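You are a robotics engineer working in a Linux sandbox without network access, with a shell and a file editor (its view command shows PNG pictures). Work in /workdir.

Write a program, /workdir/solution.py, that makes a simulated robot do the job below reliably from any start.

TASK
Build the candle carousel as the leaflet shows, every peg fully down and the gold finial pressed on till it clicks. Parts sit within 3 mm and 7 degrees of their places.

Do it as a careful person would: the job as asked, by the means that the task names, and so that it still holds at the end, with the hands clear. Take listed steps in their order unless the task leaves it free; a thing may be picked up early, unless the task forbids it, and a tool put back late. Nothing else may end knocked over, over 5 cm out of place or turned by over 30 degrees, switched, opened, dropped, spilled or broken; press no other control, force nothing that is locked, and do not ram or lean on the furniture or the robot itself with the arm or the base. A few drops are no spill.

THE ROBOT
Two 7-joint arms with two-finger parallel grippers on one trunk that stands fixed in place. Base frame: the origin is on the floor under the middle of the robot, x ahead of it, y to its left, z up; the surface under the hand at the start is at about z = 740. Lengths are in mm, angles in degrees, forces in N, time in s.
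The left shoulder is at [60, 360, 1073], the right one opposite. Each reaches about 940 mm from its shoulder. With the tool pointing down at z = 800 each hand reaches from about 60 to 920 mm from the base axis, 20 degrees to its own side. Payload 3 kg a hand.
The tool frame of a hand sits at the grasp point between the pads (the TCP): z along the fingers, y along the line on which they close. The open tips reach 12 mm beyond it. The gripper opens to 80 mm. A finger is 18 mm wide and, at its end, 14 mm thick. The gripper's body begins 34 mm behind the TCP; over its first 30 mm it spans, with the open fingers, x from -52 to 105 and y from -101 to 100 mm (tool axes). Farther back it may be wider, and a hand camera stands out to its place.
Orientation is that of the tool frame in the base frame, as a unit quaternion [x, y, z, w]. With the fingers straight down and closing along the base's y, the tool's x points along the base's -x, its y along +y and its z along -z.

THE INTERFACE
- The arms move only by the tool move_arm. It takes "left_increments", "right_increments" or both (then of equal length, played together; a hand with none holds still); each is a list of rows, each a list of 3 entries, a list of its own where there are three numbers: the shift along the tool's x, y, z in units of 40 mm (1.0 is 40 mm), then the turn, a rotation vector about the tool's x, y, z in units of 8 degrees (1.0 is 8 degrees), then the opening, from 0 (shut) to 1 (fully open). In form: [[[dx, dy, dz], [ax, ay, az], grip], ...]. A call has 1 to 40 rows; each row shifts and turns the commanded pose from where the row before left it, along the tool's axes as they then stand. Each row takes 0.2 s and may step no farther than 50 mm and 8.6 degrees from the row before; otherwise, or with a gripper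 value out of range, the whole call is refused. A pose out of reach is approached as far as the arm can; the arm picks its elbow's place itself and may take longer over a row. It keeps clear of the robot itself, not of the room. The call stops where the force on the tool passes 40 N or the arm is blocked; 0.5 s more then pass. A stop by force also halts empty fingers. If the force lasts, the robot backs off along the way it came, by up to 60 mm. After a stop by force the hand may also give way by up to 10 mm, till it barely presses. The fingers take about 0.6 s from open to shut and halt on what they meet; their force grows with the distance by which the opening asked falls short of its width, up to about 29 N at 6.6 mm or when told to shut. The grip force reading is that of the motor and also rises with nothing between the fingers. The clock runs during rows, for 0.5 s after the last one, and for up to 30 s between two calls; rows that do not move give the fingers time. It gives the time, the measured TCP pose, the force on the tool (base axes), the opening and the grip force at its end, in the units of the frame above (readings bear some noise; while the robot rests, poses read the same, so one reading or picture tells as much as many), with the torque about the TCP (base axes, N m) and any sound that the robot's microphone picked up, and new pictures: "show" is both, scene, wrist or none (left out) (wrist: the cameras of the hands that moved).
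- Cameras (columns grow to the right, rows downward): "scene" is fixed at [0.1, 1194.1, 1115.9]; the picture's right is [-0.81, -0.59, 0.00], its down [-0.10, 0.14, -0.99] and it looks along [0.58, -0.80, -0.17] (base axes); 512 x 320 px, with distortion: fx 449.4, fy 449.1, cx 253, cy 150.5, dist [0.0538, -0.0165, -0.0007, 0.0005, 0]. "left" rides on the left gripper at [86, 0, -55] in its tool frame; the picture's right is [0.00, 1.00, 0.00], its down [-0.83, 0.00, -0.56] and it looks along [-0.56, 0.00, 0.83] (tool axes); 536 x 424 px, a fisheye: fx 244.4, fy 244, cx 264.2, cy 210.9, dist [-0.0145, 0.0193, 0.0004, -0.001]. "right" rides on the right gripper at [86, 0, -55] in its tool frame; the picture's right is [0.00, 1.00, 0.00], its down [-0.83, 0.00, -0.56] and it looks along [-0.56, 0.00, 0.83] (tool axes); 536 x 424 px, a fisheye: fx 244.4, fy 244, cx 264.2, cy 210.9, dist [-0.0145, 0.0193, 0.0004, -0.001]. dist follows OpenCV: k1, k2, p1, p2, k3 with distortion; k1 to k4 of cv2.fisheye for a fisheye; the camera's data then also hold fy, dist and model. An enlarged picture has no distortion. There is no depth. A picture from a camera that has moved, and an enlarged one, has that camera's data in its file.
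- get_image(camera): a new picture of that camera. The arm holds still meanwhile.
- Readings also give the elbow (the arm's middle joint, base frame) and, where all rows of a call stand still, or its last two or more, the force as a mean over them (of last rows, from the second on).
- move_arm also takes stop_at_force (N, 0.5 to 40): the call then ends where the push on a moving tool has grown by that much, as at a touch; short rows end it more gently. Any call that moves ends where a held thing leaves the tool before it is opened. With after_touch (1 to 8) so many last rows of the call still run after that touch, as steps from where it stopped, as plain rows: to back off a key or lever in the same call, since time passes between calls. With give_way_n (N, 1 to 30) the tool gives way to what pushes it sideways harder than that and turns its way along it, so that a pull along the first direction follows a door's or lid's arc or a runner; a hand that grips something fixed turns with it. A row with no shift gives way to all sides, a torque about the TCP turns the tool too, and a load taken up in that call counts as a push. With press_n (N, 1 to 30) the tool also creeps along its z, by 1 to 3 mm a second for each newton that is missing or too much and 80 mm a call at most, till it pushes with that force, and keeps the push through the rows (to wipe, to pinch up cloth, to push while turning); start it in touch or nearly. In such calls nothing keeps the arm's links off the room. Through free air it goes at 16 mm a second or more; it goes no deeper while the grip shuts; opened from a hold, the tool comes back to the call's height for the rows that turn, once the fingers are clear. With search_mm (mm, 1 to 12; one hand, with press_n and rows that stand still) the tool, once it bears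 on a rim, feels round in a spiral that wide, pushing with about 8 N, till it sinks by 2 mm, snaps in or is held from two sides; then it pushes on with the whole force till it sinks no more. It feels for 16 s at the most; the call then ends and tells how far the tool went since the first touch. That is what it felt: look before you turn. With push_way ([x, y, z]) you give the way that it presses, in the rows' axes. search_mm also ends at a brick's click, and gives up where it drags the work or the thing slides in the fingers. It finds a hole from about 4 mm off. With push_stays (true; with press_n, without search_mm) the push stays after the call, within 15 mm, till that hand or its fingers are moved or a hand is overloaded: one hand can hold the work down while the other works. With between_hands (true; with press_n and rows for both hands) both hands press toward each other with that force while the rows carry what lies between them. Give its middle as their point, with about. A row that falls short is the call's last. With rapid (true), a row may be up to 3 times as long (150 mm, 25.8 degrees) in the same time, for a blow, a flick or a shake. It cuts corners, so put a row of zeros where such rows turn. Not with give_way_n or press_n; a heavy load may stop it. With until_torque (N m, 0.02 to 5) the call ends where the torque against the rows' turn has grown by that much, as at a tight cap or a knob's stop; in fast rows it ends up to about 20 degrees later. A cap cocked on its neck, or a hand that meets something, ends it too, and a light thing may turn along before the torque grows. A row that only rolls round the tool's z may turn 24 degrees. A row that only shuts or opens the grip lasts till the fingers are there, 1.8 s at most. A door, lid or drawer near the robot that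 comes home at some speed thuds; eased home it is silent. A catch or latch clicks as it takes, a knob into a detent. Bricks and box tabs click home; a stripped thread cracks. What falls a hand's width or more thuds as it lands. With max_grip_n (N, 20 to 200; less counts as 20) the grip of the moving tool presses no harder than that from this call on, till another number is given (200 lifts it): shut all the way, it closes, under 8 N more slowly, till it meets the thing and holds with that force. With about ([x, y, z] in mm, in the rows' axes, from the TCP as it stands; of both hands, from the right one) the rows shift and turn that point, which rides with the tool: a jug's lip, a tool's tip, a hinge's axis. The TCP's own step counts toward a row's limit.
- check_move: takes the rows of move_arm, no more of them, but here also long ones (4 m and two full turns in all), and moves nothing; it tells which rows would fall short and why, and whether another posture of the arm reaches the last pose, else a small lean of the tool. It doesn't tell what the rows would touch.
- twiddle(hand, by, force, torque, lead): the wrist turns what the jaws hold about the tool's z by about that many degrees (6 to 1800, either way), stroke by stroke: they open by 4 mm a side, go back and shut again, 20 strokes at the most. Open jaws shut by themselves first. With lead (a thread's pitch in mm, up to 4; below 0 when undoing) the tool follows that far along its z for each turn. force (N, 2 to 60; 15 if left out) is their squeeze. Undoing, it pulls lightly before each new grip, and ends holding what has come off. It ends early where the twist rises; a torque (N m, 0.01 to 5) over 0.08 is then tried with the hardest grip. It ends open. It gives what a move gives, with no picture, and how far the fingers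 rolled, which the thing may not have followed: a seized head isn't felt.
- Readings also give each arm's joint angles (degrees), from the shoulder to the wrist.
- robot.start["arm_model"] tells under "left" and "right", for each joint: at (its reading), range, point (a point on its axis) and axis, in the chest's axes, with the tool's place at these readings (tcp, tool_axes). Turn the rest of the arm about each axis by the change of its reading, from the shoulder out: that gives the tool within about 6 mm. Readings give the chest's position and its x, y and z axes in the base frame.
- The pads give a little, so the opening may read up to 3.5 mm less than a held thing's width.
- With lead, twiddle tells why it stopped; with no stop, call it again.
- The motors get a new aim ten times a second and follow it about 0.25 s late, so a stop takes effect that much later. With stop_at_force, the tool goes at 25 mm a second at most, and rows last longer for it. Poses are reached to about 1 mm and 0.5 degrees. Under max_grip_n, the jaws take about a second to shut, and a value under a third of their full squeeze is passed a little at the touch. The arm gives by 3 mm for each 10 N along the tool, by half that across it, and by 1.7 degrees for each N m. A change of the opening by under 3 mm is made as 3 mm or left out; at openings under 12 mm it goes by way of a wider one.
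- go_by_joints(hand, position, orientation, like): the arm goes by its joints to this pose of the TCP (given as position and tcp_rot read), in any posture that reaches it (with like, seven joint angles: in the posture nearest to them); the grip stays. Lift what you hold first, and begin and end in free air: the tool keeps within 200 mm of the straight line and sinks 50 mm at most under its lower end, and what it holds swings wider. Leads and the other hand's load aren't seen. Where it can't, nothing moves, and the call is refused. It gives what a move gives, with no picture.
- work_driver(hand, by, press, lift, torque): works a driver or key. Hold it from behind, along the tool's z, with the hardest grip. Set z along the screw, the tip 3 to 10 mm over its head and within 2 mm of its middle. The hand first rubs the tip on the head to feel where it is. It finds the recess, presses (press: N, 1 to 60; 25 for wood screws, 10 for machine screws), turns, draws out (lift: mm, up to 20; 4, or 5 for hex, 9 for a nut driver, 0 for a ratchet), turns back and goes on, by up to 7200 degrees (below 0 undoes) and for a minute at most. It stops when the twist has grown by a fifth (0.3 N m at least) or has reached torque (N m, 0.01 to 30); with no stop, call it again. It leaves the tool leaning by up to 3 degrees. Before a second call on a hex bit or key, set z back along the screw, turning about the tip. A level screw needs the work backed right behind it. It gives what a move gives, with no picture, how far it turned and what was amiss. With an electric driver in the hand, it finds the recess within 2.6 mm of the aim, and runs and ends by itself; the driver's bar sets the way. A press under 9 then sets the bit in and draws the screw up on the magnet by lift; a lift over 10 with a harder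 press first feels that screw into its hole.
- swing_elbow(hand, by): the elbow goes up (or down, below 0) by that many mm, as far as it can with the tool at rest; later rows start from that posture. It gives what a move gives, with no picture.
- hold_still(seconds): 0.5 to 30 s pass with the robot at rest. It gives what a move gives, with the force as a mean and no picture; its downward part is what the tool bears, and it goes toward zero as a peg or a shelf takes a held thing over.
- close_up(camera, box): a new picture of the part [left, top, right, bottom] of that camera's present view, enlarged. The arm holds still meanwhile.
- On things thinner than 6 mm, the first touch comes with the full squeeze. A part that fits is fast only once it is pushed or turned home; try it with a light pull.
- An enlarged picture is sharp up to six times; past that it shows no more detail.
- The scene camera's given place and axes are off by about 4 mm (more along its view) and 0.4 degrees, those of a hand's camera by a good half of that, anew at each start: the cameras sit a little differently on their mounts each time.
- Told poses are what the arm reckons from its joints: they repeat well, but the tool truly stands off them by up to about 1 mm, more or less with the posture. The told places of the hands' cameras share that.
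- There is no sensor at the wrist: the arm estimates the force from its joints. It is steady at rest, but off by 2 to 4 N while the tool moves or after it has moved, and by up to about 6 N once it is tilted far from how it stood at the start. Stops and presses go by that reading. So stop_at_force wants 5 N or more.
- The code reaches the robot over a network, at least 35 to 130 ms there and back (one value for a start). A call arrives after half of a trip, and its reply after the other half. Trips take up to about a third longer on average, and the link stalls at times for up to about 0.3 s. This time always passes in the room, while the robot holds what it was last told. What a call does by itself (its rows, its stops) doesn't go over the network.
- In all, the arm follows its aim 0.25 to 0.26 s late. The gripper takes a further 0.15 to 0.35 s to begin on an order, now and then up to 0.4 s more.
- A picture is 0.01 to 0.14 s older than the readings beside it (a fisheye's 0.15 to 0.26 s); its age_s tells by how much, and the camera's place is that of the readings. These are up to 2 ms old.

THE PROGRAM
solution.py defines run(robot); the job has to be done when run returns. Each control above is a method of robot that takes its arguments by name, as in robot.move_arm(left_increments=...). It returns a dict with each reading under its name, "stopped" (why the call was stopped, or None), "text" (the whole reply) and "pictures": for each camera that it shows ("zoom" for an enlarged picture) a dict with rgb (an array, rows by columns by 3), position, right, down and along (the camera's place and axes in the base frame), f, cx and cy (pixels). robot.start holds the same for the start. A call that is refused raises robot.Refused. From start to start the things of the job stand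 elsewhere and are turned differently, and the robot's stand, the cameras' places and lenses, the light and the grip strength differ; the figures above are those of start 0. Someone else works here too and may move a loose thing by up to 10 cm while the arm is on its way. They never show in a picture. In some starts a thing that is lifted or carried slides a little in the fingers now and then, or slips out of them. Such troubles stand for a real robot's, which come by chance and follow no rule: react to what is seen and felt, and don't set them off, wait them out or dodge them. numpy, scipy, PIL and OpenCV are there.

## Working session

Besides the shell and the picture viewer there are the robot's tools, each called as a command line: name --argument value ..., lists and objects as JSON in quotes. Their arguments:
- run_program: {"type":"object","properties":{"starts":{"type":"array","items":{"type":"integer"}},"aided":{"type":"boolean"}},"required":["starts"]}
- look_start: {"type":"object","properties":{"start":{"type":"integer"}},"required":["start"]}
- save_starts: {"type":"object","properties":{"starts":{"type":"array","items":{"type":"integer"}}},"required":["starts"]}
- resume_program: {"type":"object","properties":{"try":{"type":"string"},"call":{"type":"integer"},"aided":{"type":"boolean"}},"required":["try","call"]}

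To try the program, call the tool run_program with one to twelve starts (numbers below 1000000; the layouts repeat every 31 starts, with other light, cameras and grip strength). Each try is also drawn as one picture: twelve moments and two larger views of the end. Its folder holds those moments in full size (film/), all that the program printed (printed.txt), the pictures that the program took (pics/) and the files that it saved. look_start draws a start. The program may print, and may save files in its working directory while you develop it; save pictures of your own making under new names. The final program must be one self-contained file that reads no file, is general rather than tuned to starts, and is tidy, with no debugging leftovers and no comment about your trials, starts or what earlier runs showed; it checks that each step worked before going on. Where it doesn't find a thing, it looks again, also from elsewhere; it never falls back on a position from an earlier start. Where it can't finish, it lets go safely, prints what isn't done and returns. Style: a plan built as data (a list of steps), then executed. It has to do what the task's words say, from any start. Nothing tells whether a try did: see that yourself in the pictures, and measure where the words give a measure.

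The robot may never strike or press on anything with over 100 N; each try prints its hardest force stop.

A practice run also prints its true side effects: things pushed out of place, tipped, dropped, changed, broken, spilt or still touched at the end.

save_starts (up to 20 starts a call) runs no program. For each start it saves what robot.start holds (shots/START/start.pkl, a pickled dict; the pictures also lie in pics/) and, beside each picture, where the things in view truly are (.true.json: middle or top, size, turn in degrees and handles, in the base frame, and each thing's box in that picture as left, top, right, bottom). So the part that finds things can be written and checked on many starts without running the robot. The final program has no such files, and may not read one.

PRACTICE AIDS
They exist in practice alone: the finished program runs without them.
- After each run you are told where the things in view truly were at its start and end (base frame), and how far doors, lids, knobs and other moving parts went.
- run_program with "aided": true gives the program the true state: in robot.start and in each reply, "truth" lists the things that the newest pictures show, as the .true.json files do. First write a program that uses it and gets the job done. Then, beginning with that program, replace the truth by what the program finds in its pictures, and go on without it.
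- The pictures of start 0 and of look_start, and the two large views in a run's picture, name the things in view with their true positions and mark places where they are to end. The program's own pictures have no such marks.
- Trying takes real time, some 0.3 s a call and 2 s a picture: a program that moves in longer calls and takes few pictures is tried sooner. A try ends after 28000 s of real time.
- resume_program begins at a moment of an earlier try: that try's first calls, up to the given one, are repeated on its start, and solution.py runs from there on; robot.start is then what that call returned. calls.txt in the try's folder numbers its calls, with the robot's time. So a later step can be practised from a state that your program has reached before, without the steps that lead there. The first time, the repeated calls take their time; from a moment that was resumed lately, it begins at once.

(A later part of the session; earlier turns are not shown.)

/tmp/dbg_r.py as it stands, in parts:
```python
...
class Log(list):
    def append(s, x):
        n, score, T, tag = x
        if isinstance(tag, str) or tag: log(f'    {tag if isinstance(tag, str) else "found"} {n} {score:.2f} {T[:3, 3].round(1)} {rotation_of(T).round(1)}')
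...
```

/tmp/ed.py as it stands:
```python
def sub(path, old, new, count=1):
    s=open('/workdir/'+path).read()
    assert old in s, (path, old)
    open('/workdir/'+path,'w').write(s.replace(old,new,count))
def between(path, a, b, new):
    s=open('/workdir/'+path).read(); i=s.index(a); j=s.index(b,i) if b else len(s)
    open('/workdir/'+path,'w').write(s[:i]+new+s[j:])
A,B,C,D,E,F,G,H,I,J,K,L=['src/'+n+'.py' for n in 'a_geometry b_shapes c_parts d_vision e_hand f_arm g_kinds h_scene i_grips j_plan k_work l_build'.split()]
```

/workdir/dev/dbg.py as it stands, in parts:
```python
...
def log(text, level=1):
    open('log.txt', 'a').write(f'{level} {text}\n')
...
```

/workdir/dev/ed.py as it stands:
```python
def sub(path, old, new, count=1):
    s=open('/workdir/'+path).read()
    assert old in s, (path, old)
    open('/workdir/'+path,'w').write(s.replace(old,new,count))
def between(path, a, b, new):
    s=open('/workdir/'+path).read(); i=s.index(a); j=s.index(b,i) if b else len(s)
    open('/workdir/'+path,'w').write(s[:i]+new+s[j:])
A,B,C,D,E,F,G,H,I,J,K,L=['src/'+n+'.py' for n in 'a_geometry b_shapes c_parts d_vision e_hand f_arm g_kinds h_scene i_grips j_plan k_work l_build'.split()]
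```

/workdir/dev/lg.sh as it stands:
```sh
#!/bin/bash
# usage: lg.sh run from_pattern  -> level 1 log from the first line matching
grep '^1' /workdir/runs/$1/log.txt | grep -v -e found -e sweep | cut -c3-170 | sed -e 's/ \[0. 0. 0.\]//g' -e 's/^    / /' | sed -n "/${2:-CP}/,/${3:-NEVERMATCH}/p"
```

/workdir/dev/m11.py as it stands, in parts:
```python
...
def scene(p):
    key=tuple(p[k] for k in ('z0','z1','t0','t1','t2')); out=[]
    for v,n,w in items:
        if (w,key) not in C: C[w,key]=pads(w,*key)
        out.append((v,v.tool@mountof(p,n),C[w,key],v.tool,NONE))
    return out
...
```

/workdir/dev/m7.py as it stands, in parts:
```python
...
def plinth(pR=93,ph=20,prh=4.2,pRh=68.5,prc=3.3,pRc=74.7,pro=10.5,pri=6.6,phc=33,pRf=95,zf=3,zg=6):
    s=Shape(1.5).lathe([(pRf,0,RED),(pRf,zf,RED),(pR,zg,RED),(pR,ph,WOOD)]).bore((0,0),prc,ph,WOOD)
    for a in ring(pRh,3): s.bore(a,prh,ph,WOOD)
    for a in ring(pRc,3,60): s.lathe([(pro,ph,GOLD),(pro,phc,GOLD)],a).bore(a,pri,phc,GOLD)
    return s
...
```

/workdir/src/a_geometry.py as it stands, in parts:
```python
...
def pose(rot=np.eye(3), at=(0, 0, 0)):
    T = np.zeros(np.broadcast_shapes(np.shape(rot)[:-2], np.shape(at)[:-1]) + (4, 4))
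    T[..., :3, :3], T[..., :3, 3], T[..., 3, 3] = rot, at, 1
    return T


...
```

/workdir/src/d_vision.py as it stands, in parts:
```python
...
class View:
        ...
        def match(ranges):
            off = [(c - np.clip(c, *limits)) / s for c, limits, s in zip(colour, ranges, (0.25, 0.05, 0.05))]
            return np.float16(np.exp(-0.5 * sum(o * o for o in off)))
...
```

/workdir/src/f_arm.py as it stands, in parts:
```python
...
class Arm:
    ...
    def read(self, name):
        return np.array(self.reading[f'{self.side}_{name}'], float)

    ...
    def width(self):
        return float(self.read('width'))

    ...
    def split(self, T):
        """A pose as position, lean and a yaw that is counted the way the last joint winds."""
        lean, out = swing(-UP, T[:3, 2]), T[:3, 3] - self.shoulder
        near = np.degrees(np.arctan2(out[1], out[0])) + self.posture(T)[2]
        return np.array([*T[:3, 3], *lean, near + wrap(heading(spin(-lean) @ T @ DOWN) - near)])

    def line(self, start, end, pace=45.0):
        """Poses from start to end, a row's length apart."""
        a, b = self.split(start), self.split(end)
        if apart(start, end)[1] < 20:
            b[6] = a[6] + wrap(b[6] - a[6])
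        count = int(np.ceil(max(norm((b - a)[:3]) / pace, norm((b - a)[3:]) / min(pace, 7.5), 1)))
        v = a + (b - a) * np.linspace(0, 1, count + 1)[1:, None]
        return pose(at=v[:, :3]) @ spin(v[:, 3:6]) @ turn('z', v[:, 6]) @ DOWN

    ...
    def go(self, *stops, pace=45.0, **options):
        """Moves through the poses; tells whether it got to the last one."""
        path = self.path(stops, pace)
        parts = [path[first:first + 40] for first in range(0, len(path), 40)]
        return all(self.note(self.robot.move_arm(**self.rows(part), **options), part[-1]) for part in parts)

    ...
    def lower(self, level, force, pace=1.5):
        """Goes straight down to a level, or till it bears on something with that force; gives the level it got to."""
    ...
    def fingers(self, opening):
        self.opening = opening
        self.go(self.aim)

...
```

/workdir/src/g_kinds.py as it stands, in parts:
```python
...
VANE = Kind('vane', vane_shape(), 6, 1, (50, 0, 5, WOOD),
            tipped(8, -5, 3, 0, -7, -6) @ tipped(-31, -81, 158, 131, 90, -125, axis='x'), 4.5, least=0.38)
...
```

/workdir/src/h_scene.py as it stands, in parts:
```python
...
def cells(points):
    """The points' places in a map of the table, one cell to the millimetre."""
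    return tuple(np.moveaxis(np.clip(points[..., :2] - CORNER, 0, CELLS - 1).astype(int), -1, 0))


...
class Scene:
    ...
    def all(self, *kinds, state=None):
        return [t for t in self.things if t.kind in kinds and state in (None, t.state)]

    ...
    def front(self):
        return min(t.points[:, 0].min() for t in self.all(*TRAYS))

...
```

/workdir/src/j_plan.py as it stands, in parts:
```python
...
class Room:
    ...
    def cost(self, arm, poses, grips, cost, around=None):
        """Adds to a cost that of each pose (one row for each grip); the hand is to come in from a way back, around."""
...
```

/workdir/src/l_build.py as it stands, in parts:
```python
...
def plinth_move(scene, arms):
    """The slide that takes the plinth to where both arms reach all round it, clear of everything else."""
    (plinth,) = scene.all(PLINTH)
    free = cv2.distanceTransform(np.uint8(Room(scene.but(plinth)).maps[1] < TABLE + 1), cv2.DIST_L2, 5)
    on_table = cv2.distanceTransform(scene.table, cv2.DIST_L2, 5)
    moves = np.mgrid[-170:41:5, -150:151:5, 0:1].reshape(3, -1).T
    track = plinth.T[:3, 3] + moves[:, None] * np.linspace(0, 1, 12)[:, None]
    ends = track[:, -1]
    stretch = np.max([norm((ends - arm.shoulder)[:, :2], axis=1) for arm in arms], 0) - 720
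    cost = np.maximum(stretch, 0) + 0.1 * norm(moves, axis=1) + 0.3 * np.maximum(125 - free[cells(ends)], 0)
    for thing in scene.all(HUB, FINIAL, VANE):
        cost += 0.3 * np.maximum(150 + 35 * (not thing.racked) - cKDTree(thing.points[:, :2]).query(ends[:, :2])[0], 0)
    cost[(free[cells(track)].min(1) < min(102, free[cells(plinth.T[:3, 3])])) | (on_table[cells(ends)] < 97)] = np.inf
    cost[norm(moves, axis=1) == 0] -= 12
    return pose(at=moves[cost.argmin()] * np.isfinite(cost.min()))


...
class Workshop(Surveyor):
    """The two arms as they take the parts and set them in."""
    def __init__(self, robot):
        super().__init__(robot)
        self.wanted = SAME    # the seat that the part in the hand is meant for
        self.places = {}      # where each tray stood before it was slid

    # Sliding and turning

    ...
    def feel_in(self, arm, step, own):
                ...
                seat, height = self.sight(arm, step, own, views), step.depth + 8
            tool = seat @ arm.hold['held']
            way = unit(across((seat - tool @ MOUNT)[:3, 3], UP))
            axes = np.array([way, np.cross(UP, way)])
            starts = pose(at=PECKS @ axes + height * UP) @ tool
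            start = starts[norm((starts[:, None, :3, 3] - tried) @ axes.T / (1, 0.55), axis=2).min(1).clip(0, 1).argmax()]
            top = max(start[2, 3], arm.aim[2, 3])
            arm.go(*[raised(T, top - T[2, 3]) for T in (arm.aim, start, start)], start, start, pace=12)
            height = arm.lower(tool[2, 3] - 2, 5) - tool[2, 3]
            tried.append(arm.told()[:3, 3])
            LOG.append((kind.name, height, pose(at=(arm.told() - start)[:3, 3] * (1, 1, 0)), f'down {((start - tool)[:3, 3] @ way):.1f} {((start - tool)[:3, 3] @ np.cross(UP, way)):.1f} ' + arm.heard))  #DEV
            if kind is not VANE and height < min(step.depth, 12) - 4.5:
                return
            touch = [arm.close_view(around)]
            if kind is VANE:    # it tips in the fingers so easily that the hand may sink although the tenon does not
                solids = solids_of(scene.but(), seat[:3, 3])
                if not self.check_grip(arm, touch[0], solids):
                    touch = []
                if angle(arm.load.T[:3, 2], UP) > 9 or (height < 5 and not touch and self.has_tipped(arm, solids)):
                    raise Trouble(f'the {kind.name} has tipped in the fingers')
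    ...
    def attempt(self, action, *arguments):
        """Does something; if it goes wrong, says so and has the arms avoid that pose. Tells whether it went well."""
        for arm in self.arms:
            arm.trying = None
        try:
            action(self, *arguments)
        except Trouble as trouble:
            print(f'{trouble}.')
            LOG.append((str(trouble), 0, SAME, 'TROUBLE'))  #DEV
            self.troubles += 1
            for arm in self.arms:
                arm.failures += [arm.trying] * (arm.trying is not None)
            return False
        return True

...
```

View /workdir/runs/033_start202/film.png

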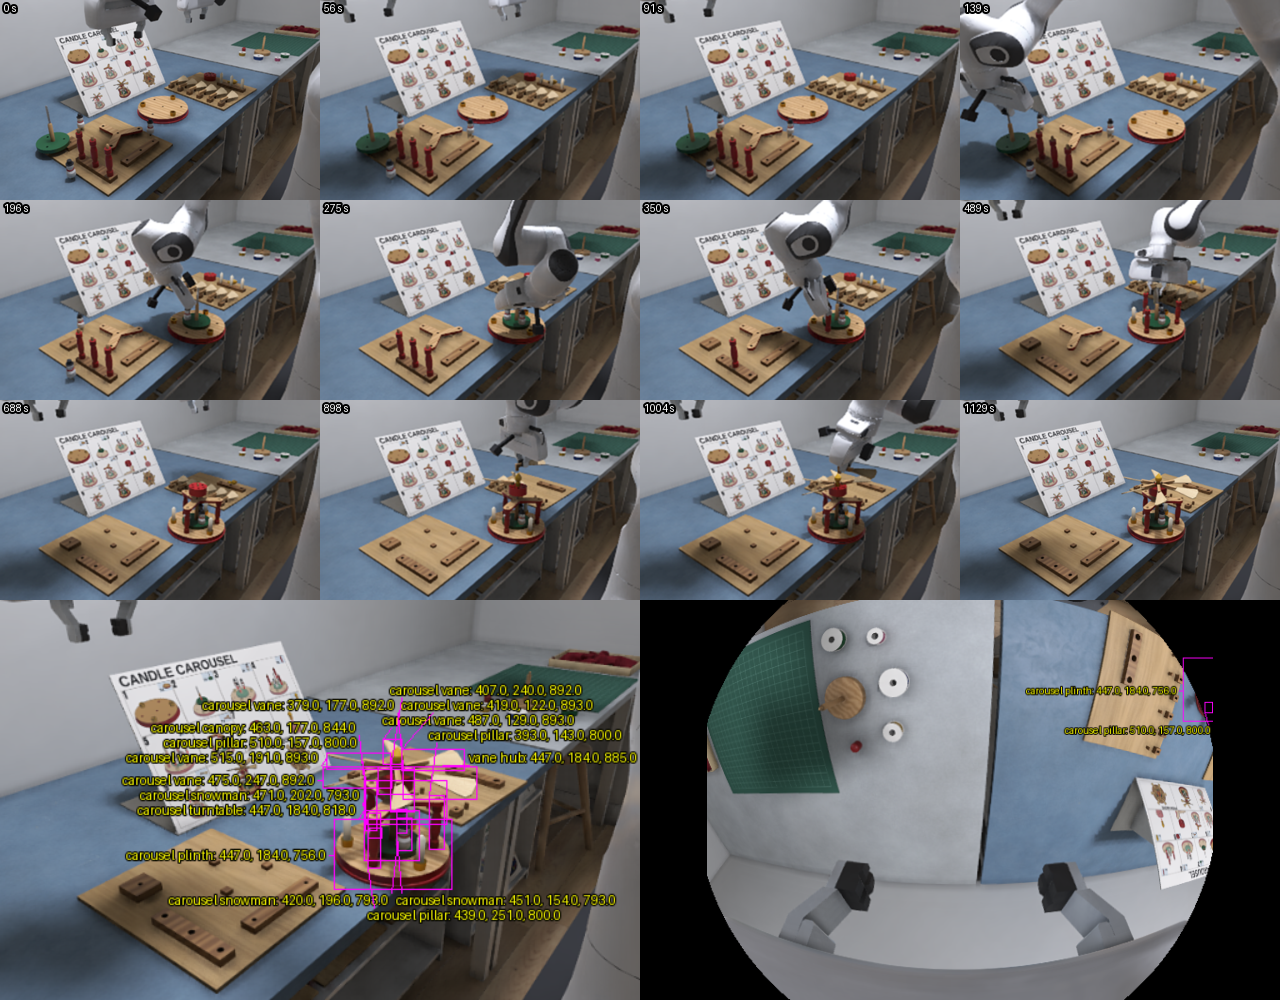

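```bash
cd /workdir; cat > dev/tr.sh <<'E'
#!/bin/bash
# usage: tr.sh run before after -> context of troubles
grep '^1' /workdir/runs/$1/log.txt | grep -v -e sweep -e "^1     found" | cut -c3-150 | sed -e 's/ \[0. 0. 0.\]//g' -e 's/^    / /' -e 's/ real.*//' | grep -B${2:-8} -A${3:-8} TROUBLE
E
chmod +x dev/tr.sh; dev/tr.sh 033_start190 36 14; echo ======; dev/tr.sh 033_start202 14 14
```

```text
CP 352 take  left candle at [ 604. -270.  776.] tilt 15 twist 0 w13 firm True [-0.52  0.   44.93]
 grip w11.9 candle 0.51 [ 1.1  0.4 -1. ] [0.4 1.3 3.3]
CP 359 set_in ['candle'] [661. 146. 760.] tilt 16 blind 0.0
 grip w11.9 candle 0.52 [-0.1 -0.2 -0. ] [-0.2  0.1 -0.1]
 base plinth 0.52 [ 1.1 -2.   0.3] [-0.1  0.1 -0. ]
 down 0.0 0.0  candle 10.28 [ 0.5 -0.1 -0. ]
 grip w11.9 candle 0.56 [-1.2  0.  -0. ] [-0.   1.5  0.5]
 base plinth 0.42 [0.6 0.1 0. ] [-0.   0.  -0.1]
 touch ray [-0.33 -0.75 -0.57] candle -2.86 [-1.7 -4.   0.6]
 down 0.0 0.0  candle 13.83 [ 1.1  0.1 -0. ]
 grip w11.9 candle 0.51 [-0.3 -0.  -0. ] [-0.   0.4  0. ]
 base plinth 0.45 [-0.2 -0.1  0.1] [-0.   0.1 -0.1]
 touch ray [-0.34 -0.75 -0.57] candle -1.46 [-0.5  0.9  0.3]
 down 0.0 0.0  candle 12.50 [-0.4  0.1 -0. ]
 grip w11.9 candle 0.50 [ 1.5 -0.1  0.1] [-0.2 -1.8 -0.2]
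 base plinth 0.51 [-0.3 -0.2 -0. ] [-0.1  0.1  0.1]
 down -1.3 0.0  candle 10.02 [-0.1 -0.9 -0. ]
 grip w11.9 candle 0.56 [-1.3  0.  -0. ] [0.  1.5 0.2]
 base plinth 0.42 [0.4 0.4 0.4] [ 0.  -0.1 -0.2]
 touch ray [-0.33 -0.76 -0.56] candle -3.67 [-1.9 -5.   0.8]
 down 0.0 0.0  candle 13.92 [ 0.2  1.1 -0. ]
 grip w11.9 candle 0.52 [-0.4  0.  -0. ] [0.  0.4 0.1]
 base plinth 0.41 [0.1 0.2 0.2] [ 0.   0.  -0.1]
 touch ray [-0.33 -0.76 -0.57] candle -2.13 [0.5 0.4 0.5]
 down 0.0 0.0  candle 12.45 [ 0.1  0.1 -0. ]
 grip w11.9 candle 0.49 [ 1.6 -0.1  0.1] [-0.1 -2.  -0.1]
 base plinth 0.49 [-0.  -0.1 -0.2] [ 0.  -0.   0.1]
 down -1.3 0.0  candle 11.06 [ 0.  -0.1 -0. ]
 grip w11.9 candle 0.57 [-0.2  0.  -0. ] [0.  0.2 0.1]
 base plinth 0.43 [-0.1  0.1  0.2] [ 0.  -0.1 -0. ]
 touch ray [-0.34 -0.75 -0.57] candle -2.26 [-1.6 -3.5  0.5]
 down 2.6 -0.0  candle 12.41 [ 0.2  0.2 -0. ]
 grip w11.9 candle 0.55 [-1.  0. -0.] [0.  1.2 0. ]
 base plinth 0.41 [ 0.4  0.  -0.3] [ 0.   0.  -0.1]
 touch ray [-0.33 -0.74 -0.59] candle -2.04 [1.1 1.5 0.4]
 down -0.0 1.2  candle 12.82 [ 0.  -0.3 -0. ]
 TROUBLE the candle did not go in 0.00
CP 411 set_in ['candle'] [664. 144. 761.] tilt 18 blind 0.0
 grip w11.9 candle 0.48 [ 1.3 -0.1  0. ] [-0.1 -1.6 -0.3]
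 base plinth 0.46 [-0.1 -0.6 -0.2] [0.1 0.1 0.1]
 down 0.0 0.0  candle -1.89 [-0.4 -0.  -0. ]
 seated candle 0.70 [-0.   0.2 -1.4] [-0.6  0.3 -0. ]
CP 421 fetch ['canopy'] 
 review canopy 0.78 [751.1 297.6 755.8] [-0.6 -0.2  0.6]
CP 426 take  left canopy at [751. 298. 760.] tilt 1 twist 0 w25 firm True [44.  0.  8.]
 grip w24.1 canopy 0.79 [-0.2 -0.  -0. ] [ 0.3  0.2 -0. ]
CP 433 set_in ['canopy'] [636.  75. 841.] tilt 0 blind 4.2
 grip w24.1 canopy 0.75 [ 0. -0. -0.] [-0.  0.  0.]
 base plinth 0.38 [ 0.2 -0.6 -0.3] [-0.1 -0.1  0. ]
 down 0.0 0.0  canopy -0.70 [ 0.6 -0.4 -0. ]
 seated canopy 0.77 [ 0.2  0.4 -0.8] [-0.3  0.   0.1]
CP 443 fetch ['hub'] 
 review hub 0.90 [ 847.2 -325.9  747.8] [ -0.1   0.1 -81.3]
CP 450 take  right hub at [ 847. -326.  759.] tilt 15 twist 0 w56 firm True [-0.52  0.   16.93]
 grip w54.6 hub 0.86 [-0.1  0.1  0.3] [0.2 0.1 0.1]
CP 458 set_in ['hub'] [636.  75. 871.] tilt 15 blind 0.0
 grip w54.6 hub 0.79 [-0. -0. -0.]
 base plinth 0.55 [-1.   1.6 -0.3] [-0.   0.  -0.1]
 down 0.0 0.0  hub -1.20 [ 0.5  0.  -0. ]
 seated hub 0.85 [ 0.   0.1 -1.1] [-0.1  0.   0.1]
CP 468 fetch ['finial'] 
 review finial 0.87 [ 611.2 -355.3  747. ] [-24.8  59.6  35.5]
CP 473 take  right finial at [ 624. -344.  756.] tilt 18 twist 0 w21 firm True [-7.41  0.   26.41]
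 TROUBLE a part slipped out of the right hand 0.00
CP 479 look_for  
CP 479 scan  
 correct right tray 0.53 [ 725.3 -225.8  740. ] [ 0.   0.  -8.3]
CP 493 fetch ['finial'] 
 review finial 0.78 [ 589.8 -478.7  745.8] [ 37.2  74.9 -29.6]
CP 498 take  right finial at [ 603. -492.  749.] tilt 38 twist 0 w21 firm True [-7.41  0.   26.41]
 grip w19.6 finial 0.70 [-0.4  0.3  0. ] [0.5 0.6 0.3]
CP 505 set_in ['finial'] [635.  76. 894.] tilt 46 blind 0.0
 grip w19.6 finial 0.51 [-0.1 -0.1 -0.1] [ 0.   0.1 -0.5]
 base hub 0.83 [-0.5  0.4 -0.9] [-0.1  0.1  0.2]
 down 0.0 0.0  finial 1.58 [ 0.4  0.8 -0. ]
 seated finial 0.76 [ 0.3 -0.3  1.4] [-0.7 -0.2  0. ]
CP 515 press ['finial', 'finial'] 
  #519 t892.6 r n19 [632.1  76.1 947.8] F[-0.8 -1.   0.1] w0.0 q[ 32  37   7  84  -5  58 -80] {'stop_at_force': 26} stopped in row 19 (right hand): 
======
 down 0.0 0.0  canopy -0.23 [ 0.4  0.5 -0. ]
 seated canopy 0.71 [ 0.4  0.2 -0. ] [ 0.3  0.1 -0.1]
CP 330 fetch ['hub'] 
 review hub 0.90 [ 620.4 -209.9  747.4] [ -0.1   0.4 131.2]
CP 337 take  right hub at [ 620. -210.  759.] tilt 0 twist 0 w56 firm True [-0.  0. 17.]
 grip w54.8 hub 0.85 [ 0.1 -0.  -0. ] [ 0.1  0.1 -0.3]
CP 344 set_in ['hub'] [447. 184. 870.] tilt 0 blind 0.0
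 grip w54.8 hub 0.63 [ 0.1 -0.  -0.1] [ 0.  0. -0.]
 base plinth 0.45 [ 0.3  0.9 -0.3] [ 0.1  0.1 -0.4]
 down 0.0 0.0  hub -1.17 [ 0.3 -0.1 -0. ]
 seated hub 0.85 [ 0.2 -0.3 -0.9] [0.1 0.1 0.1]
CP 354 fetch ['finial'] 
 review finial 0.00 [617.6 100.  758. ] [  50.9   38.6 -118. ]
 again finial 0.00 [617.6 100.  758. ] [  50.9   38.6 -118. ]
 TROUBLE a finial is not where it was 0.00
CP 361 look_for  
CP 361 scan  
 correct plinth 0.34 [446.7 184.4 739.4] [  0.    0.  -23.2]
CP 375 scan  
 correct plinth 0.47 [446.5 184.2 739.4] [  0.    0.  -23.1]
CP 389 scan  
CP 391 unwind  
  #393 t688.0 r n0 [ 578.8  -21.3 1089.6] F[-1.   1.2 -0.1] w64.8 q[30 20  0 86  7 86 29]    JOINTS
 correct right tray 0.51 [ 568.4 -119.7  740. ] [ 0.   0.  -4.7]
CP 407 fetch ['finial'] 
 review finial 0.74 [ 526.  -203.4  755.7] [  96.9   35.  -106.7]
CP 412 take  right finial at [ 512. -216.  758.] tilt 54 twist 0 w21 firm True [-7.    0.   26.73]
 grip w19.4 finial 0.64 [-0.3 -0.2 -0.1] [-0.5  0.6 -0.3]
CP 419 set_in ['finial'] [446. 184. 893.] tilt 31 blind 0.0
--
 grip w8.0 vane 0.64 [ 0.  -0.1 -0.1] [-0.2 -0.3  0.1]
 base hub 0.71 [0.1 0.7 0.3] [-0.   0.1 -0. ]
 down 0.0 0.0  vane -0.01 [ 0.5  0.  -0. ]
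 grip w8.0 vane 0.58 [-0.   0.1  0.1] [ 0.5  0.1 -0. ]
 seated vane 0.72 [-1.1  0.1  3.4] [-0.1  5.4  0. ]
CP 463 fetch ['vane'] 
 review vane 0.81 [503.   -4.9 764.4] [  3.4   2.1 -94.5]
CP 468 take  left vane at [499. -58. 765.] tilt 18 twist 0 w9 firm True [18.52  0.   12.93]
 grip w8.2 vane 0.60 [ 0.  -0.  -0.2] [-0.  -0.7  0.1]
CP 475 set_in ['vane'] [440. 167. 893.] tilt 16 blind 0.3
 grip w8.2 vane 0.55 [ 0.1 -0.  -0. ] [-0.2 -0.3  0. ]
 base hub 0.62 [-0.2 -0.5 -0.9] [-1.   1.8 -0. ]
 down 0.0 0.0  vane -0.25 [ 0.2 -0.7 -0. ]
 grip w8.2 vane 0.50 [2.3 0.7 2.7] [ 4.7  7.7 -0.3]
 TROUBLE the vane has tipped in the fingers 0.00
CP 485 set_in ['vane'] [440. 166. 892.] tilt 9 blind 0.0
 grip w8.2 vane 0.64 [-0.5 -1.1 -4.4] [-4.1 -8.3  0.4]
 TROUBLE the vane has shifted in the fingers 0.00
CP 490 set_in ['vane'] [459. 169. 892.] tilt 17 blind 0.3
 grip w8.2 vane 0.63 [-0.  -0.1  0.1] [-0.2  0.1  0.1]
 base hub 0.68 [0.2 0.3 0.4] [ 0.6  1.9 -0.4]
 down 0.0 0.0  vane -1.03 [ 0.4  0.1 -0. ]
 grip w8.2 vane 0.53 [0.  0.1 0.1] [ 0.1 -0.  -0.1]
 seated vane 0.60 [ 0.7 -0.7 -0.3] [3.1 3.9 0.4]
CP 501 fetch ['vane'] 
 review vane 0.79 [552.9  -8.6 765.2] [  3.5   2.3 -94.4]
CP 506 take  left vane at [549. -62. 766.] tilt 4 twist 0 w9 firm True [21.39  0.   11.98]
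 grip w8.0 vane 0.57 [ 0.2 -0.1 -0.6] [-0.3 -1.1  0.2]
CP 514 set_in ['vane'] [440. 167. 892.] tilt 7 blind 0.0
 grip w8.0 vane 0.49 [-0.  -0.1  0. ] [-0.2  0.1  0.1]
 base hub 0.67 [-0.4 -0.1  0.5] [1.9 1.9 0.1]
 down 0.0 0.0  vane 13.03 [ 0.3 -0.5 -0. ]
```

```bash
cd /workdir; grep -h "found" runs/033_start202/log.txt | cut -c1-110 | head -40; grep -h "found finial" runs/03[23]*/log.txt | cut -c1-110; python - <<'E'
import glob,re,collections
H=collections.defaultdict(list)
for f in glob.glob('/workdir/runs/0[23]*/log.txt'):
    if int(f.split('/')[-2][:3])<27: continue
    for l in open(f):
        m=re.match(r'1\s+down \S+ \S+ (\w*) (\w+) (-?[\d.]+)',l)
        if m: H[m[2]].append(float(m[3]))
for k,v in H.items(): print(k,len(v),sorted(x for x in v if x>1.8))
E
```

```text
1     found leaflet 0.55 [769.7 154.7 737.4] [ 0.   0.  -2.1]
1     found left tray 0.49 [592.6 444.  740. ] [0.  0.  0.9]
1     found right tray 0.32 [ 568.2 -119.9  740. ] [ 0.  -0.  -4.6]
1     found plinth 0.58 [605.3 160.8 740. ] [  0.   -0.  -22.7]
1     found hub 0.78 [ 620.3 -207.7  747.3] [ -0.5  -0.6 131.2]
1     found finial 0.30 [624.1 103.8 753.2] [  48.9   33.3 -120.4]
1     found candle 0.51 [ 448.6 -169.9  748.5] [ 0.   0.  -2.7]
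1     found candle 0.50 [ 498.6 -173.9  748.5] [ 0.   0.  -7.4]
1     found candle 0.48 [ 548.5 -176.6  748.5] [ 0.   0.  -9.6]
1     found vane 0.74 [552.5  -7.2 763.6] [  2.5   2.3 -94.8]
1     found vane 0.72 [652.3 -15.5 763.6] [  2.5   2.3 -94.7]
1     found vane 0.70 [602.4 -11.4 763.6] [  2.5   2.3 -94.7]
1     found vane 0.63 [702.2 -19.5 763.6] [  2.5   2.3 -94.7]
1     found vane 0.61 [502.7  -3.  763.6] [  2.5   2.3 -94.7]
1     found vane 0.60 [452.6   0.9 763.6] [  2.5   2.3 -94.6]
1     found turntable 0.77 [705.3 547.5 748.3] [ -0.   -0.5 177.7]
1     found pillar 0.46 [477.3 532.1 749. ] [0.  0.  3.3]
1     found pillar 0.46 [587.5 534.2 749. ] [ 0.   0.  -4.7]
1     found pillar 0.36 [532.3 532.9 749. ] [0.  0.  7.6]
1     found canopy 0.79 [599.9 392.8 756. ] [0.  0.  1.2]
1     found snowman 0.58 [724.4 438.  747.2] [ 0.5 -0.   5. ]
1     found snowman 0.54 [527.8 322.4 747. ] [ 0.3 -0.6  4.6]
1     found snowman 0.50 [560.5 588.1 742. ] [ 0.9  0.3 -3. ]
1     found finial 0.34 [ 525.  -201.8  754.9] [  93.8   38.5 -110.8]
1     found finial 0.59 [ 775.3 -149.2  755.2] [  86.9   53.9 -107.1]
1     found finial 0.52 [ 755.2 -305.5  746.2] [-60.7  37.7  98.5]
1     found finial 0.57 [ 720.9 -318.   747.2] [ 104.5    7.  -109.6]
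1     found finial 0.48 [ 614.9 -327.1  750.2] [-23.6  -1.9  -0.1]
1     found finial 0.55 [ 615.2 -295.4  754.8] [ 65.2  52.2 -68.8]
1     found finial 0.72 [ 755.4 -280.3  755.2] [-84.9  41.1  81.5]
1     found finial 0.47 [ 914.7 -231.9  746.2] [-94.    9.7 147.3]
1     found finial 0.65 [ 850.  -232.4  755.2] [ 7.3 83.2 -1.5]
1     found finial 0.56 [ 782.4 -428.9  747.9] [-49.2  73.8  44.7]
1     found finial 0.70 [ 711.6 -380.1  754.9] [-87.5  47.2 102.8]
1     found finial 0.45 [ 610.8 -355.5  746.6] [-25.9  58.2  33.4]
1     found finial 0.57 [ 589.7 -478.3  747. ] [ 33.2  78.5 -34.9]
1     found finial 0.58 [ 630.8 -337.8  755. ] [-48.5  71.3  43.5]
1     found finial 0.30 [624.1 103.8 753.2] [  48.9   33.3 -120.4]
1     found finial 0.34 [ 525.  -201.8  754.9] [  93.8   38.5 -110.8]
1     found finial 0.59 [ 689.4 -394.4  754.9] [ 55.2  73.1 -75.6]
1     found finial 0.55 [ 656.6 -335.1  754.9] [-23.3  80.   10.3]
1     found finial 0.63 [ 787.4 -230.8  754.9] [  86.8   49.6 -102.8]
1     found finial 0.67 [ 698.3 -370.4  755.2] [-75.6  63.8  96.5]
1     found finial 0.52 [649.6 -93.1 747.1] [-14.   82.5  -3.4]
1     found finial 0.60 [ 782.5 -425.6  747.2] [-51.   69.8  41.6]
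turntable 42 [11.59, 11.68]
snowman 145 [7.91, 8.18, 8.29, 8.59, 8.6, 8.64, 8.74, 8.76, 8.84, 8.89, 8.98, 9.0, 9.09, 9.11, 9.19, 9.31, 9.38, 9.54, 9.56, 9.59, 9.61, 9.64, 9.66, 9.68, 9.71, 9.77, 9.88]
pillar 117 []
candle 130 [2.68, 10.02, 10.28, 11.01, 11.06, 11.45, 12.05, 12.35, 12.41, 12.45, 12.5, 12.82, 13.83, 13.92]
canopy 39 []
hub 37 []
finial 37 []
vane 247 [2.5, 2.53, 3.11, 3.8, 3.83, 4.22, 8.32, 8.75, 8.76, 8.94, 9.63, 9.72, 10.08, 11.53, 11.74, 11.97, 12.17, 12.28, 12.41, 12.52, 12.56, 12.6, 12.73, 12.79, 12.97, 13.03, 13.09, 13.13, 13.39, 13.51, 13.65, 14.03, 14.45, 14.63]
```

```bash
cd /workdir; for r in 205 213 204 207; do echo "=== $r"; dev/tr.sh 033_start$r 5 9; done; grep -h -e "lay_down" -e "hand_over" -e " rake" -e "shove" runs/033*/log.txt | cut -c1-80 | awk '{print $4}' | sort | uniq -c; grep -h -B14 "Traceback" runs/033_start190/log.txt | cut -c1-190 | head -16
```

```text
=== 205
CP 59 fetch ['turntable'] 
 review turntable 0.77 [835.3 451.8 746. ] [   0.1    0.  -102.6]
CP 64 take  left turntable at [835. 451. 775.] tilt 15 twist 0 w6 firm True [ -0.45  -0.26 123.93]
 grip w5.4 turntable 0.71 [ 0.5  0.3 -0.6] [ 0.1 -0.1  0.1]
CP 71 set_in ['turntable'] [643.  65. 747.] tilt 15 blind 4.1
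 TROUBLE a part slipped out of the left hand 0.00
CP 74 look_for  
CP 74 scan  
 correct left tray 0.54 [745.4 350.4 740. ] [0.  0.  0.1]
CP 88 fetch ['turntable'] 
 review turntable 0.82 [769.8 304.5 762.6] [ 21.2  21.2 -52.9]
CP 93 take  left turntable at [774. 291. 787.] tilt 15 twist 0 w6 firm True [ -0.52   0.   123.93]
 grip w5.4 turntable 0.71 [-0.7 -0.2  0.1] [-0.1  0.3  0.1]
CP 100 set_in ['turntable'] [643.  65. 747.] tilt 15 blind 4.1
 grip w5.4 turntable 0.67 [0.  0.2 0. ] [ 0.1 -0.1  0.1]
=== 213
CP 129 fetch ['snowman'] 
 review snowman 0.75 [567.5 344.8 749.3] [ 5.7 59.3 18.6]
CP 136 take  left snowman at [596. 347. 766.] tilt 29 twist 15 w12 firm False [ 7.93  0.   61.52]
 grip w9.6 snowman 0.57 [12.6 -5.1 -7.8] [ -3.8 -10.5 -13.6]
CP 144 hand_over  
 TROUBLE a part slipped out of the left hand 0.00
CP 146 look_for  
CP 146 scan  
CP 153 unwind  
  #155 t285.0 l n0 [ 743.3  348.1 1089.5] F[-0.5 -0.9  0.7] w0.0 q[ 1 33  0 67  0 90  1]    JOINTS
 correct left tray 0.53 [649.5 341.2 740. ] [0.  0.  2.4]
CP 162 fetch ['snowman'] 
CP 164 unwind  
  #166 t307.4 r n0 [ 558.   252.5 1089.1] F[ 0.1 -0.9 -1. ] w39.0 q[  56   33    0   76  -35   52 -112]    JOINTS
 review snowman 0.80 [611.  295.1 755.8] [ 114.9    6.3 -135.9]
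=== 204
CP 117 take  left snowman at [668. 236. 781.] tilt 30 twist 0 w19 firm True [-7.    0.   43.73]
 grip w18.2 snowman 0.58 [ 0.8 -0.4 -0.4] [-0.5 -0.6 -0.6]
CP 124 set_in ['snowman'] [713.  18. 763.] tilt 29 blind 0.0
 grip w18.2 snowman 0.45 [ 0.2 -0.1 -0. ] [ 0.  -0.1 -0.5]
 base turntable 0.47 [-0.2 -1.2 -0.2] [ 0.2 -0.  -0.2]
 TROUBLE a part slipped out of the left hand 0.00
CP 131 look_for  
CP 131 scan  
 correct plinth 0.60 [686.7  -1.2 739.7] [  0.   0. -23.]
CP 145 fetch ['snowman'] 
 review snowman 0.81 [734.8  21.4 782.1] [-96.7  72.7  80. ]
 review snowman 0.66 [734.9  21.9 782.7] [-95.3  77.1  81.4]
CP 155 take  left snowman at [723.  51. 774.] tilt 1 twist 0 w12 firm False [ 7.93  0.   60.48]
 grip w10.5 snowman 0.56 [ 0.8  0.3 -0.3] [ 0.3 -0.3  0.2]
CP 162 lay_down  [740. 437. 754.] z [ 0.    1.   -0.07]
--
 down 0.0 0.0  canopy -0.08 [ 0.6 -0.6 -0. ]
 seated canopy 0.70 [ 0.5 -0.7  0.2] [ 0.1 -0.3  0. ]
CP 417 fetch ['hub'] 
 review hub 0.04 [ 867.5 -331.7  743.2] [ 10.1 -16.  -65.9]
 again hub 0.04 [ 867.5 -331.7  743.2] [ 10.1 -16.  -65.9]
 TROUBLE a hub is not where it was 0.00
CP 424 look_for  
CP 424 scan  
 correct right tray 0.51 [ 744.1 -291.6  740. ] [-0.   0.   2.7]
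CP 438 fetch ['hub'] 
 review hub 0.91 [ 819.  -332.3  747.6] [ -0.1  -0.1 114.3]
 review hub 0.92 [ 818.8 -332.6  747.7] [ -0.    0.2 114.3]
CP 448 take  right hub at [ 819. -333.  759.] tilt 0 twist 0 w56 firm True [-0. -0. 17.]
 grip w54.7 hub 0.86 [ 0.2  0.3 -0.2] [0.5 0.  0.2]
CP 456 set_in ['hub'] [689.   0. 870.] tilt 0 blind 0.0
=== 207
 grip w16.6 snowman 0.59 [-0.1  0.2  0.3] [0.3 0.1 0. ]
CP 126 lay_down  
CP 131 fetch ['snowman'] 
 review snowman 0.06 [793.9 473.7 746.9] [  4.6   5.  -53.2]
 again snowman 0.14 [823.  510.6 767.6] [ 99.4  97.  -55. ]
 TROUBLE a snowman is not where it was 0.00
CP 136 look_for  
CP 136 scan  
CP 150 fetch ['snowman'] 
 review snowman 0.78 [804.3 481.6 752. ] [-28.2  89.7  15.9]
CP 155 take  left snowman at [833. 497. 750.] tilt 4 twist 0 w23 firm True [-5.  0. 22.]
 grip w21.6 snowman 0.68 [ 0.4 -0.  -0. ] [-0.3 -0.6  0.7]
CP 162 lay_down  [707. 230. 762.] z [ 1.    0.   -0.07]
CP 167 fetch ['snowman'] 
 review snowman 0.61 [709.2 230.5 761.5] [-7.6 92.9 -8.1]
      1 
      1 2103,
     13 hand_over
     11 lay_down
      2 rake
     16 shove
2   #643 t1129.3 l n2 [ 572.   -18.2 1036.1] F[-4.1  2.2  2. ] w15.0    
2   #644 t1131.7 l n9 [ 574.1  -39.3 1028. ] F[-5.2  1.5  1.6] w15.0  {'stop_at_force': 8}  
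2   #645 t1132.9 l n1 [ 574.2  -39.4 1028. ] F[-4.9  0.6  1.5] w2.4    
2   #646 t1133.9 r n1 [ 635.9  -93.5 1029.6] F[-1.2 -2.3  0.2] w22.0    
2   #647 t1135.3 r n4 [ 635.6 -119.2 1045. ] F[ 0.6 -1.2 -2.1] w22.0    
2   #648 t1136.5 r n3 [ 635.5 -205.7 1094.9] F[ 0.2 -1.   0.4] w22.0    
2   #649 picture
1     grip w2.4 vane 0.38 [ 0.   0.4 -0.7] [-0.3 -0.4 -0.3]
1 CP 649 hand_over   real 2744 MB (418, 250)
1 CP 649 unwind   real 2744 MB (418, 250)
2   #650 t1138.5 r n1 [ 635.5 -206.2 1094.8] F[ 0.1 -1.2  0.7] w18.9    
1   #651 t1141.5 r n0 [ 620.  -540.4 1140. ] F[-1.   0.8 -2. ] w18.9 q[-20   5   2 102   0  73 -18]    JOINTS
2   #653 t1143.8 r n8 [ 619.6 -539.4 1139.9] F[-0.5  0.1 -2. ] w18.9    
1   REFUSED move_arm row 3 steps farther than a row can; nothing moved
1 Traceback (most recent call last):
```

```bash
cd /workdir; for f in runs/0[1-3]*_start*/log.txt; do grep '^1' $f | grep -e "^1 CP" -e "slipped out" | grep -B2 "slipped out" | cut -c3-100 | sed 's/ real.*//' | tr '\n' '|' | sed "s|^|$(basename $(dirname $f)) |;s/ *TROUBLE a part slipped out of the [a-z]* hand 0.00[^|]*|\(--|\)\?/ SLIP\n    /g"; done | grep SLIP | cut -c1-220; ls -d runs/0[1-3]*_start* | wc -l
```

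```text
019_start11 CP 485 take  left pillar at [740. 481. 749.] tilt 0 twist 0 w17 firm True [-8.  0. 85.]|CP 492 lay_down  [688. 480. 749.] z [1. 0. 0.]| SLIP
    020_start25 CP 280 set_in ['snowman'] [615.  91. 763.] tilt 44 blind 0.0|CP 347 lay_down  [612. 210. 758.] z [-1.    0.   -0.07]| SLIP
    023_start0 CP 526 take  right vane at [ 747. -350.  753.] tilt 11 twist 8 w9 firm True [22.48  0.   12.93] re|CP 533 set_in ['vane'] [664.  58. 892.] tilt 15 blind 0.0| SLIP
    023_start28 CP 175 take  left pillar at [795. 433. 800.] tilt 0 twist 0 w17 firm True [-0.  0. 87.]|CP 182 set_in ['pillar'] [670. -61. 746.] tilt 0 blind 0.0| SLIP
    024_start33 CP 111 take  left snowman at [588. 551. 773.] tilt 30 twist 0 w19 firm True [-7.    0.   43.73] re|CP 118 set_in ['snowman'] [663.  97. 763.] tilt 31 blind 0.0| SLIP
    027_start83 CP 462 take  right hub at [ 906. -361.  760.] tilt 30 twist 0 w56 firm True [ 0.71  0.71 16.73] re|CP 469 lay_down  [ 710. -497.  748.] z [-0.   -0.24  0.97]| SLIP
    029_start134 CP 76 take  right snowman at [562. 270. 780.] tilt 30 twist 0 w19 firm True [-4.    0.   43.73] re|CP 83 set_in ['snowman'] [602.  25. 762.] tilt 30 blind 0.0| SLIP
    029_start139 CP 61 fetch ['turntable'] |CP 68 take  left turntable at [723. 435. 775.] tilt 15 twist 0 w6 firm True [ -0.    -0.52 123.93]| SLIP
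    032_start164 CP 321 take  right hub at [ 785. -277.  759.] tilt 0 twist 0 w56 firm True [-0.  0. 17.]|CP 328 lay_down  [ 727. -280.  755.] z [0.24 0.   0.97]| SLIP
    033_start190 CP 468 fetch ['finial'] |CP 473 take  right finial at [ 624. -344.  756.] tilt 18 twist 0 w21 firm True [-7.41  0.   26.41]| SLIP
    033_start204 CP 117 take  left snowman at [668. 236. 781.] tilt 30 twist 0 w19 firm True [-7.    0.   43.73] re|CP 124 set_in ['snowman'] [713.  18. 763.] tilt 29 blind 0.0| SLIP
    033_start205 CP 64 take  left turntable at [835. 451. 775.] tilt 15 twist 0 w6 firm True [ -0.45  -0.26 123.93]|CP 71 set_in ['turntable'] [643.  65. 747.] tilt 15 blind 4.1| SLIP
    033_start213 CP 136 take  left snowman at [596. 347. 766.] tilt 29 twist 15 w12 firm False [ 7.93  0.   61.52] |CP 144 hand_over  | SLIP
105
```

```bash
cd /workdir; cat > /tmp/e.py <<'E'
exec(open('/workdir/dev/ed.py').read())
sub(F,"""        count = int(np.ceil(max(norm((b - a)[:3]) / pace, norm((b - a)[3:]) / min(pace, 7.5), 1)))
""","""        turning = norm((b - a)[3:6]) + abs(b[6] - a[6])
        count = int(np.ceil(max(norm((b - a)[:3]) / pace, turning / min(pace, 8), 1)))
""")
sub(L,"""        except Trouble as trouble:
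            print(""","""        except (Trouble, self.refused) as trouble:
            print(""")
sub(L,"""        self.places = {}      # where each tray stood before it was slid
""","""        self.places = {}      # where each tray stood before it was slid
        self.refused = robot.Refused
""")
sub(L,"""    cost[(free[cells(track)].min(1) < min(102, free[cells(plinth.T[:3, 3])])) | (on_table[cells(ends)] < 97)] = np.inf
""","""    cost[free[cells(track)].min(1) < min(102, free[cells(plinth.T[:3, 3])])] = np.inf
    cost[(on_table[cells(ends)] < 97) | (ends[:, 0] < scene.front() + 95)] = np.inf
""")
sub(L,"""            height = arm.lower(tool[2, 3] - 2, 5) - tool[2, 3]
""","""            height = arm.lower(tool[2, 3] - 2, 5) - tool[2, 3]
            if kind is not VANE and 5 < height < step.depth - 1.5:    # it has entered, but binds
                height = arm.lower(tool[2, 3] - 2, 12) - tool[2, 3]
""")
E
python /tmp/e.py; dev/build.sh dev/dbg.py; cat dev/resume.py dev/build.sh; cat /tmp/stop.py; dev/lg.sh 033_start211 "fetch \['vane" | grep CP | cut -c1-110;  dev/lg.sh 033_start191 "fetch \['vane" | grep CP | cut -c1-110
```

```text
2464 solution.py
import sys,pickle,zlib,base64,subprocess,os,numpy as np
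# usage: resume.py run_dir call [extra]  -> solution.py with the checkpoint embedded
run=f'/workdir/runs/{sys.argv[1]}'
d=pickle.load(open(f'{run}/cp{sys.argv[2]}.pkl','rb'))
st=pickle.load(open(f'{run}/start.pkl' if os.path.exists(f'{run}/start.pkl') else f'/workdir/shots/{sys.argv[1].split("start")[1]}/start.pkl','rb'))
st={k:st[k] for k in ('arm_model','chest position','chest axes','pictures')}
st['pictures']={k:dict(v,rgb=np.repeat(np.repeat(v['rgb'][::4,::4],4,0),4,1)) for k,v in st['pictures'].items()}
s=open('/workdir/dev/dbg.py').read().replace('#RESUME#','RESUME = '+repr(base64.b64encode(zlib.compress(pickle.dumps((int(sys.argv[2]),d,st))))))
open('/tmp/dbg_r.py','w').write(s); subprocess.run(['/workdir/dev/build.sh','/tmp/dbg_r.py']+sys.argv[3:])
#!/bin/bash
# usage: build.sh [extra files]  -> solution.py ; FINAL=1 strips the #DEV lines
cd /workdir
if [ -n "$FINAL" ]; then cat src/[a-y]_*.py | grep -v '#DEV$' > solution.py; else cat src/[a-y]_*.py "$@" > solution.py; fi
python3 -c "import ast;ast.parse(open('solution.py').read())" && wc -l solution.py
LONGEST_RUN = 200
CP 382 fetch ['vane']  real 1723 MB (422, 258)
CP 389 take  left vane at [ 591. -184.  766.] tilt 3 twist 0 w9 firm True [23.  0. 13.] real 1781 MB (422, 301
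CP 396 set_in ['vane'] [651.  72. 893.] tilt 1 blind 0.0 real 1802 MB (422, 260)
CP 408 fetch ['vane']  real 1867 MB (422, 260)
CP 415 take  right vane at [ 692. -186.  766.] tilt 19 twist 0 w9 firm True [18.52  0.   12.93] real 1899 MB (
CP 422 set_in ['vane'] [614.  80. 892.] tilt 16 blind 0.3 real 1919 MB (422, 260)
CP 434 fetch ['vane']  real 1992 MB (422, 260)
CP 441 take  left vane at [ 541. -183.  765.] tilt 4 twist 0 w9 firm True [23.  0. 13.] real 2022 MB (422, 301
CP 449 set_in ['vane'] [619.  63. 893.] tilt 1 blind 0.0 real 2040 MB (422, 260)
CP 460 fetch ['vane']  real 2093 MB (422, 261)
CP 467 take  right vane at [ 642. -185.  765.] tilt 19 twist 0 w9 firm True [18.52  0.   12.93] real 2120 MB (
CP 474 set_in ['vane'] [627.  94. 892.] tilt 16 blind 0.3 real 2136 MB (422, 261)
CP 485 fetch ['vane']  real 2207 MB (422, 261)
CP 490 take  right vane at [ 741. -188.  766.] tilt 26 twist 0 w9 firm True [23.75  0.   11.85] real 2230 MB (
CP 497 set_in ['vane'] [637.  58. 893.] tilt 23 blind 1.0 real 2251 MB (422, 261)
CP 508 fetch ['vane']  real 2313 MB (422, 261)
CP 513 take  right vane at [ 792. -190.  765.] tilt 4 twist 0 w9 firm True [23.  0. 13.] real 2329 MB (422, 30
CP 520 set_in ['vane'] [646.  89. 893.] tilt 1 blind 0.0 real 2347 MB (422, 261)
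CP 531 inspect   real 2418 MB (422, 261)
CP 538 true_up   real 2449 MB (422, 261)
CP 542 put_away   real 2467 MB (422, 261)
CP 389 fetch ['vane']  real 1861 MB (366, 168)
CP 394 take  right vane at [ 654. -162.  765.] tilt 18 twist 0 w9 firm True [18.52  0.   12.93] real 1909 MB (
CP 401 set_in ['vane'] [599. 100. 893.] tilt 15 blind 0.3 real 1931 MB (366, 233)
CP 414 fetch ['vane']  real 2003 MB (366, 173)
CP 420 take  right vane at [ 703. -159.  765.] tilt 18 twist 0 w9 firm True [23.52  0.   12.93] real 2026 MB (
CP 427 set_in ['vane'] [612. 114. 892.] tilt 16 blind 0.4 real 2043 MB (366, 216)
CP 438 fetch ['vane']  real 2103 MB (366, 181)
CP 445 take  left vane at [ 605. -165.  766.] tilt 4 twist 0 w9 firm True [23.  0. 13.] real 2129 MB (366, 221
CP 452 set_in ['vane'] [625.  78. 892.] tilt 1 blind 0.0 real 2150 MB (366, 221)
CP 464 fetch ['vane']  real 2219 MB (366, 170)
CP 469 take  left vane at [ 555. -169.  765.] tilt 20 twist 0 w9 firm True [18.52  0.   12.93] real 2235 MB (3
CP 476 set_in ['vane'] [607.  82. 893.] tilt 15 blind 0.2 real 2257 MB (366, 217)
CP 488 fetch ['vane']  real 2325 MB (366, 170)
CP 495 take  right vane at [ 799. -291.  750.] tilt 8 twist 16 w9 firm True [13.  0. 13.] real 2360 MB (366, 2
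CP 502 set_in ['vane'] [631. 112. 893.] tilt 4 blind 0.0 real 2384 MB (366, 213)
CP 513 fetch ['vane']  real 2458 MB (366, 170)
CP 520 take  left vane at [ 500. -188.  756.] tilt 15 twist 15 w10 firm False [ 9.  0. 12.] real 2495 MB (366,
CP 527 hand_over   real 2518 MB (366, 214)
CP 541 hand_over   real 2572 MB (366, 214)
CP 557 set_in ['vane'] [637.  93. 892.] tilt 1 blind 0.0 real 2648 MB (366, 214)
CP 570 inspect   real 2726 MB (366, 181)
CP 575 true_up   real 2742 MB (366, 152)
CP 579 put_away   real 2760 MB (366, 152)
```

```bash
cd /workdir; cat > dev/drop.py <<'E'
# dev: lets the held part fall once, at the look pose over its seat, shifted by DROP (radial, tangential, up)
DROP = (0, 0, 0)
LONGEST_RUN = 420
real_sight, dropped = Workshop.sight, []
def sight(self, arm, step, own, views, touching=False):
    if not dropped:
        dropped.append(1)
        seat = self.scene.all(step.base)[0].T @ own
        arm.go(*[pose(at=seat[:3, :3] @ DROP) @ arm.aim] * 3)
        arm.fingers(arm.width() + 8); arm.go(*[arm.aim] * 5)
        arm.fingers(0)
    return real_sight(self, arm, step, own, views, touching)
Workshop.sight = sight
E
python dev/resume.py 033_start211 449 dev/drop.py
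```

```text
2477 solution.py
```

resume_program --try "033_start211" --call 449

```text
start 211: the program ran to its end; ended at 800 s after 1 calls; force stops 0; side effects: cc vane0 is still touched; picture: runs/034_start211/film.png
truly, at the start (base frame, mm): carousel plinth middle [652.0, 85.0, 756.0], turned -136.0 degrees; carousel turntable middle [854.0, 429.0, 810.0], turned 126.0 degrees; carousel snowman middle [549.0, 385.0, 778.0], turned -28.0 degrees; carousel snowman middle [601.0, 358.0, 778.0], turned -155.0 degrees; carousel snowman middle [640.0, 439.0, 778.0], turned 0.0 degrees; carousel pillar middle [561.0, 484.0, 801.0], turned -89.0 degrees; carousel pillar middle [616.0, 485.0, 801.0], turned -89.0 degrees; carousel pillar middle [671.0, 486.0, 801.0], turned -89.0 degrees; carousel canopy middle [700.0, 344.0, 760.0], turned -89.0 degrees; vane hub middle [788.0, -293.0, 764.0], turned -48.0 degrees; carousel vane middle [542.0, -179.0, 763.0], turned -92.0 degrees; carousel vane middle [592.0, -181.0, 763.0], turned -92.0 degrees; carousel vane middle [642.0, -182.0, 763.0], turned -92.0 degrees; carousel vane middle [692.0, -183.0, 763.0], turned -92.0 degrees; carousel vane middle [742.0, -185.0, 763.0], turned -92.0 degrees; carousel vane middle [792.0, -186.0, 763.0], turned -92.0 degrees
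truly, at the end (base frame, mm): carousel plinth middle [632.0, 76.0, 756.0], turned -135.0 degrees; carousel turntable middle [632.0, 76.0, 818.0], turned -15.0 degrees; carousel snowman middle [611.0, 97.0, 793.0], turned -114.0 degrees; carousel snowman middle [661.0, 83.0, 793.0], turned -162.0 degrees; carousel snowman middle [624.0, 47.0, 793.0], turned -21.0 degrees; carousel pillar middle [567.0, 58.0, 800.0], turned 144.0 degrees; carousel pillar middle [650.0, 141.0, 800.0], turned -118.0 degrees; carousel pillar middle [681.0, 28.0, 800.0], turned -144.0 degrees; carousel canopy middle [645.0, 63.0, 844.0], turned -135.0 degrees; vane hub middle [632.0, 76.0, 885.0], turned 164.0 degrees; carousel vane middle [541.0, -180.0, 808.0], turned -92.0 degrees; carousel vane middle [698.0, 58.0, 893.0], turned -16.0 degrees; carousel vane middle [641.0, -182.0, 762.0], turned -92.0 degrees; carousel vane middle [566.0, 94.0, 892.0], turned 165.0 degrees; carousel vane middle [741.0, -185.0, 762.0], turned -92.0 degrees; carousel vane middle [791.0, -186.0, 762.0], turned -92.0 degrees
^^^
  File "solution.py", line 2287, in attempt
    action(self, *arguments)
    ~~~~~~^^^^^^^^^^^^^^^^^^
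  File "solution.py", line 2275, in advance
    return self.set_in(arm, step, seat)
           ~~~~~~~~~~~^^^^^^^^^^^^^^^^^
  File "solution.py", line 2428, in f
    if self.troubles >= ABORT or time.time() - T0 > LONGEST_RUN or max([t.layings for t in self.scene.things] + [0]) > 3: raise RuntimeError('dev abort')
                                                                                                                          ^^^^^^^^^^^^^^^^^^^^^^^^^^^^^^^
RuntimeError: dev abort

built 15 real 1554 MB 209
```

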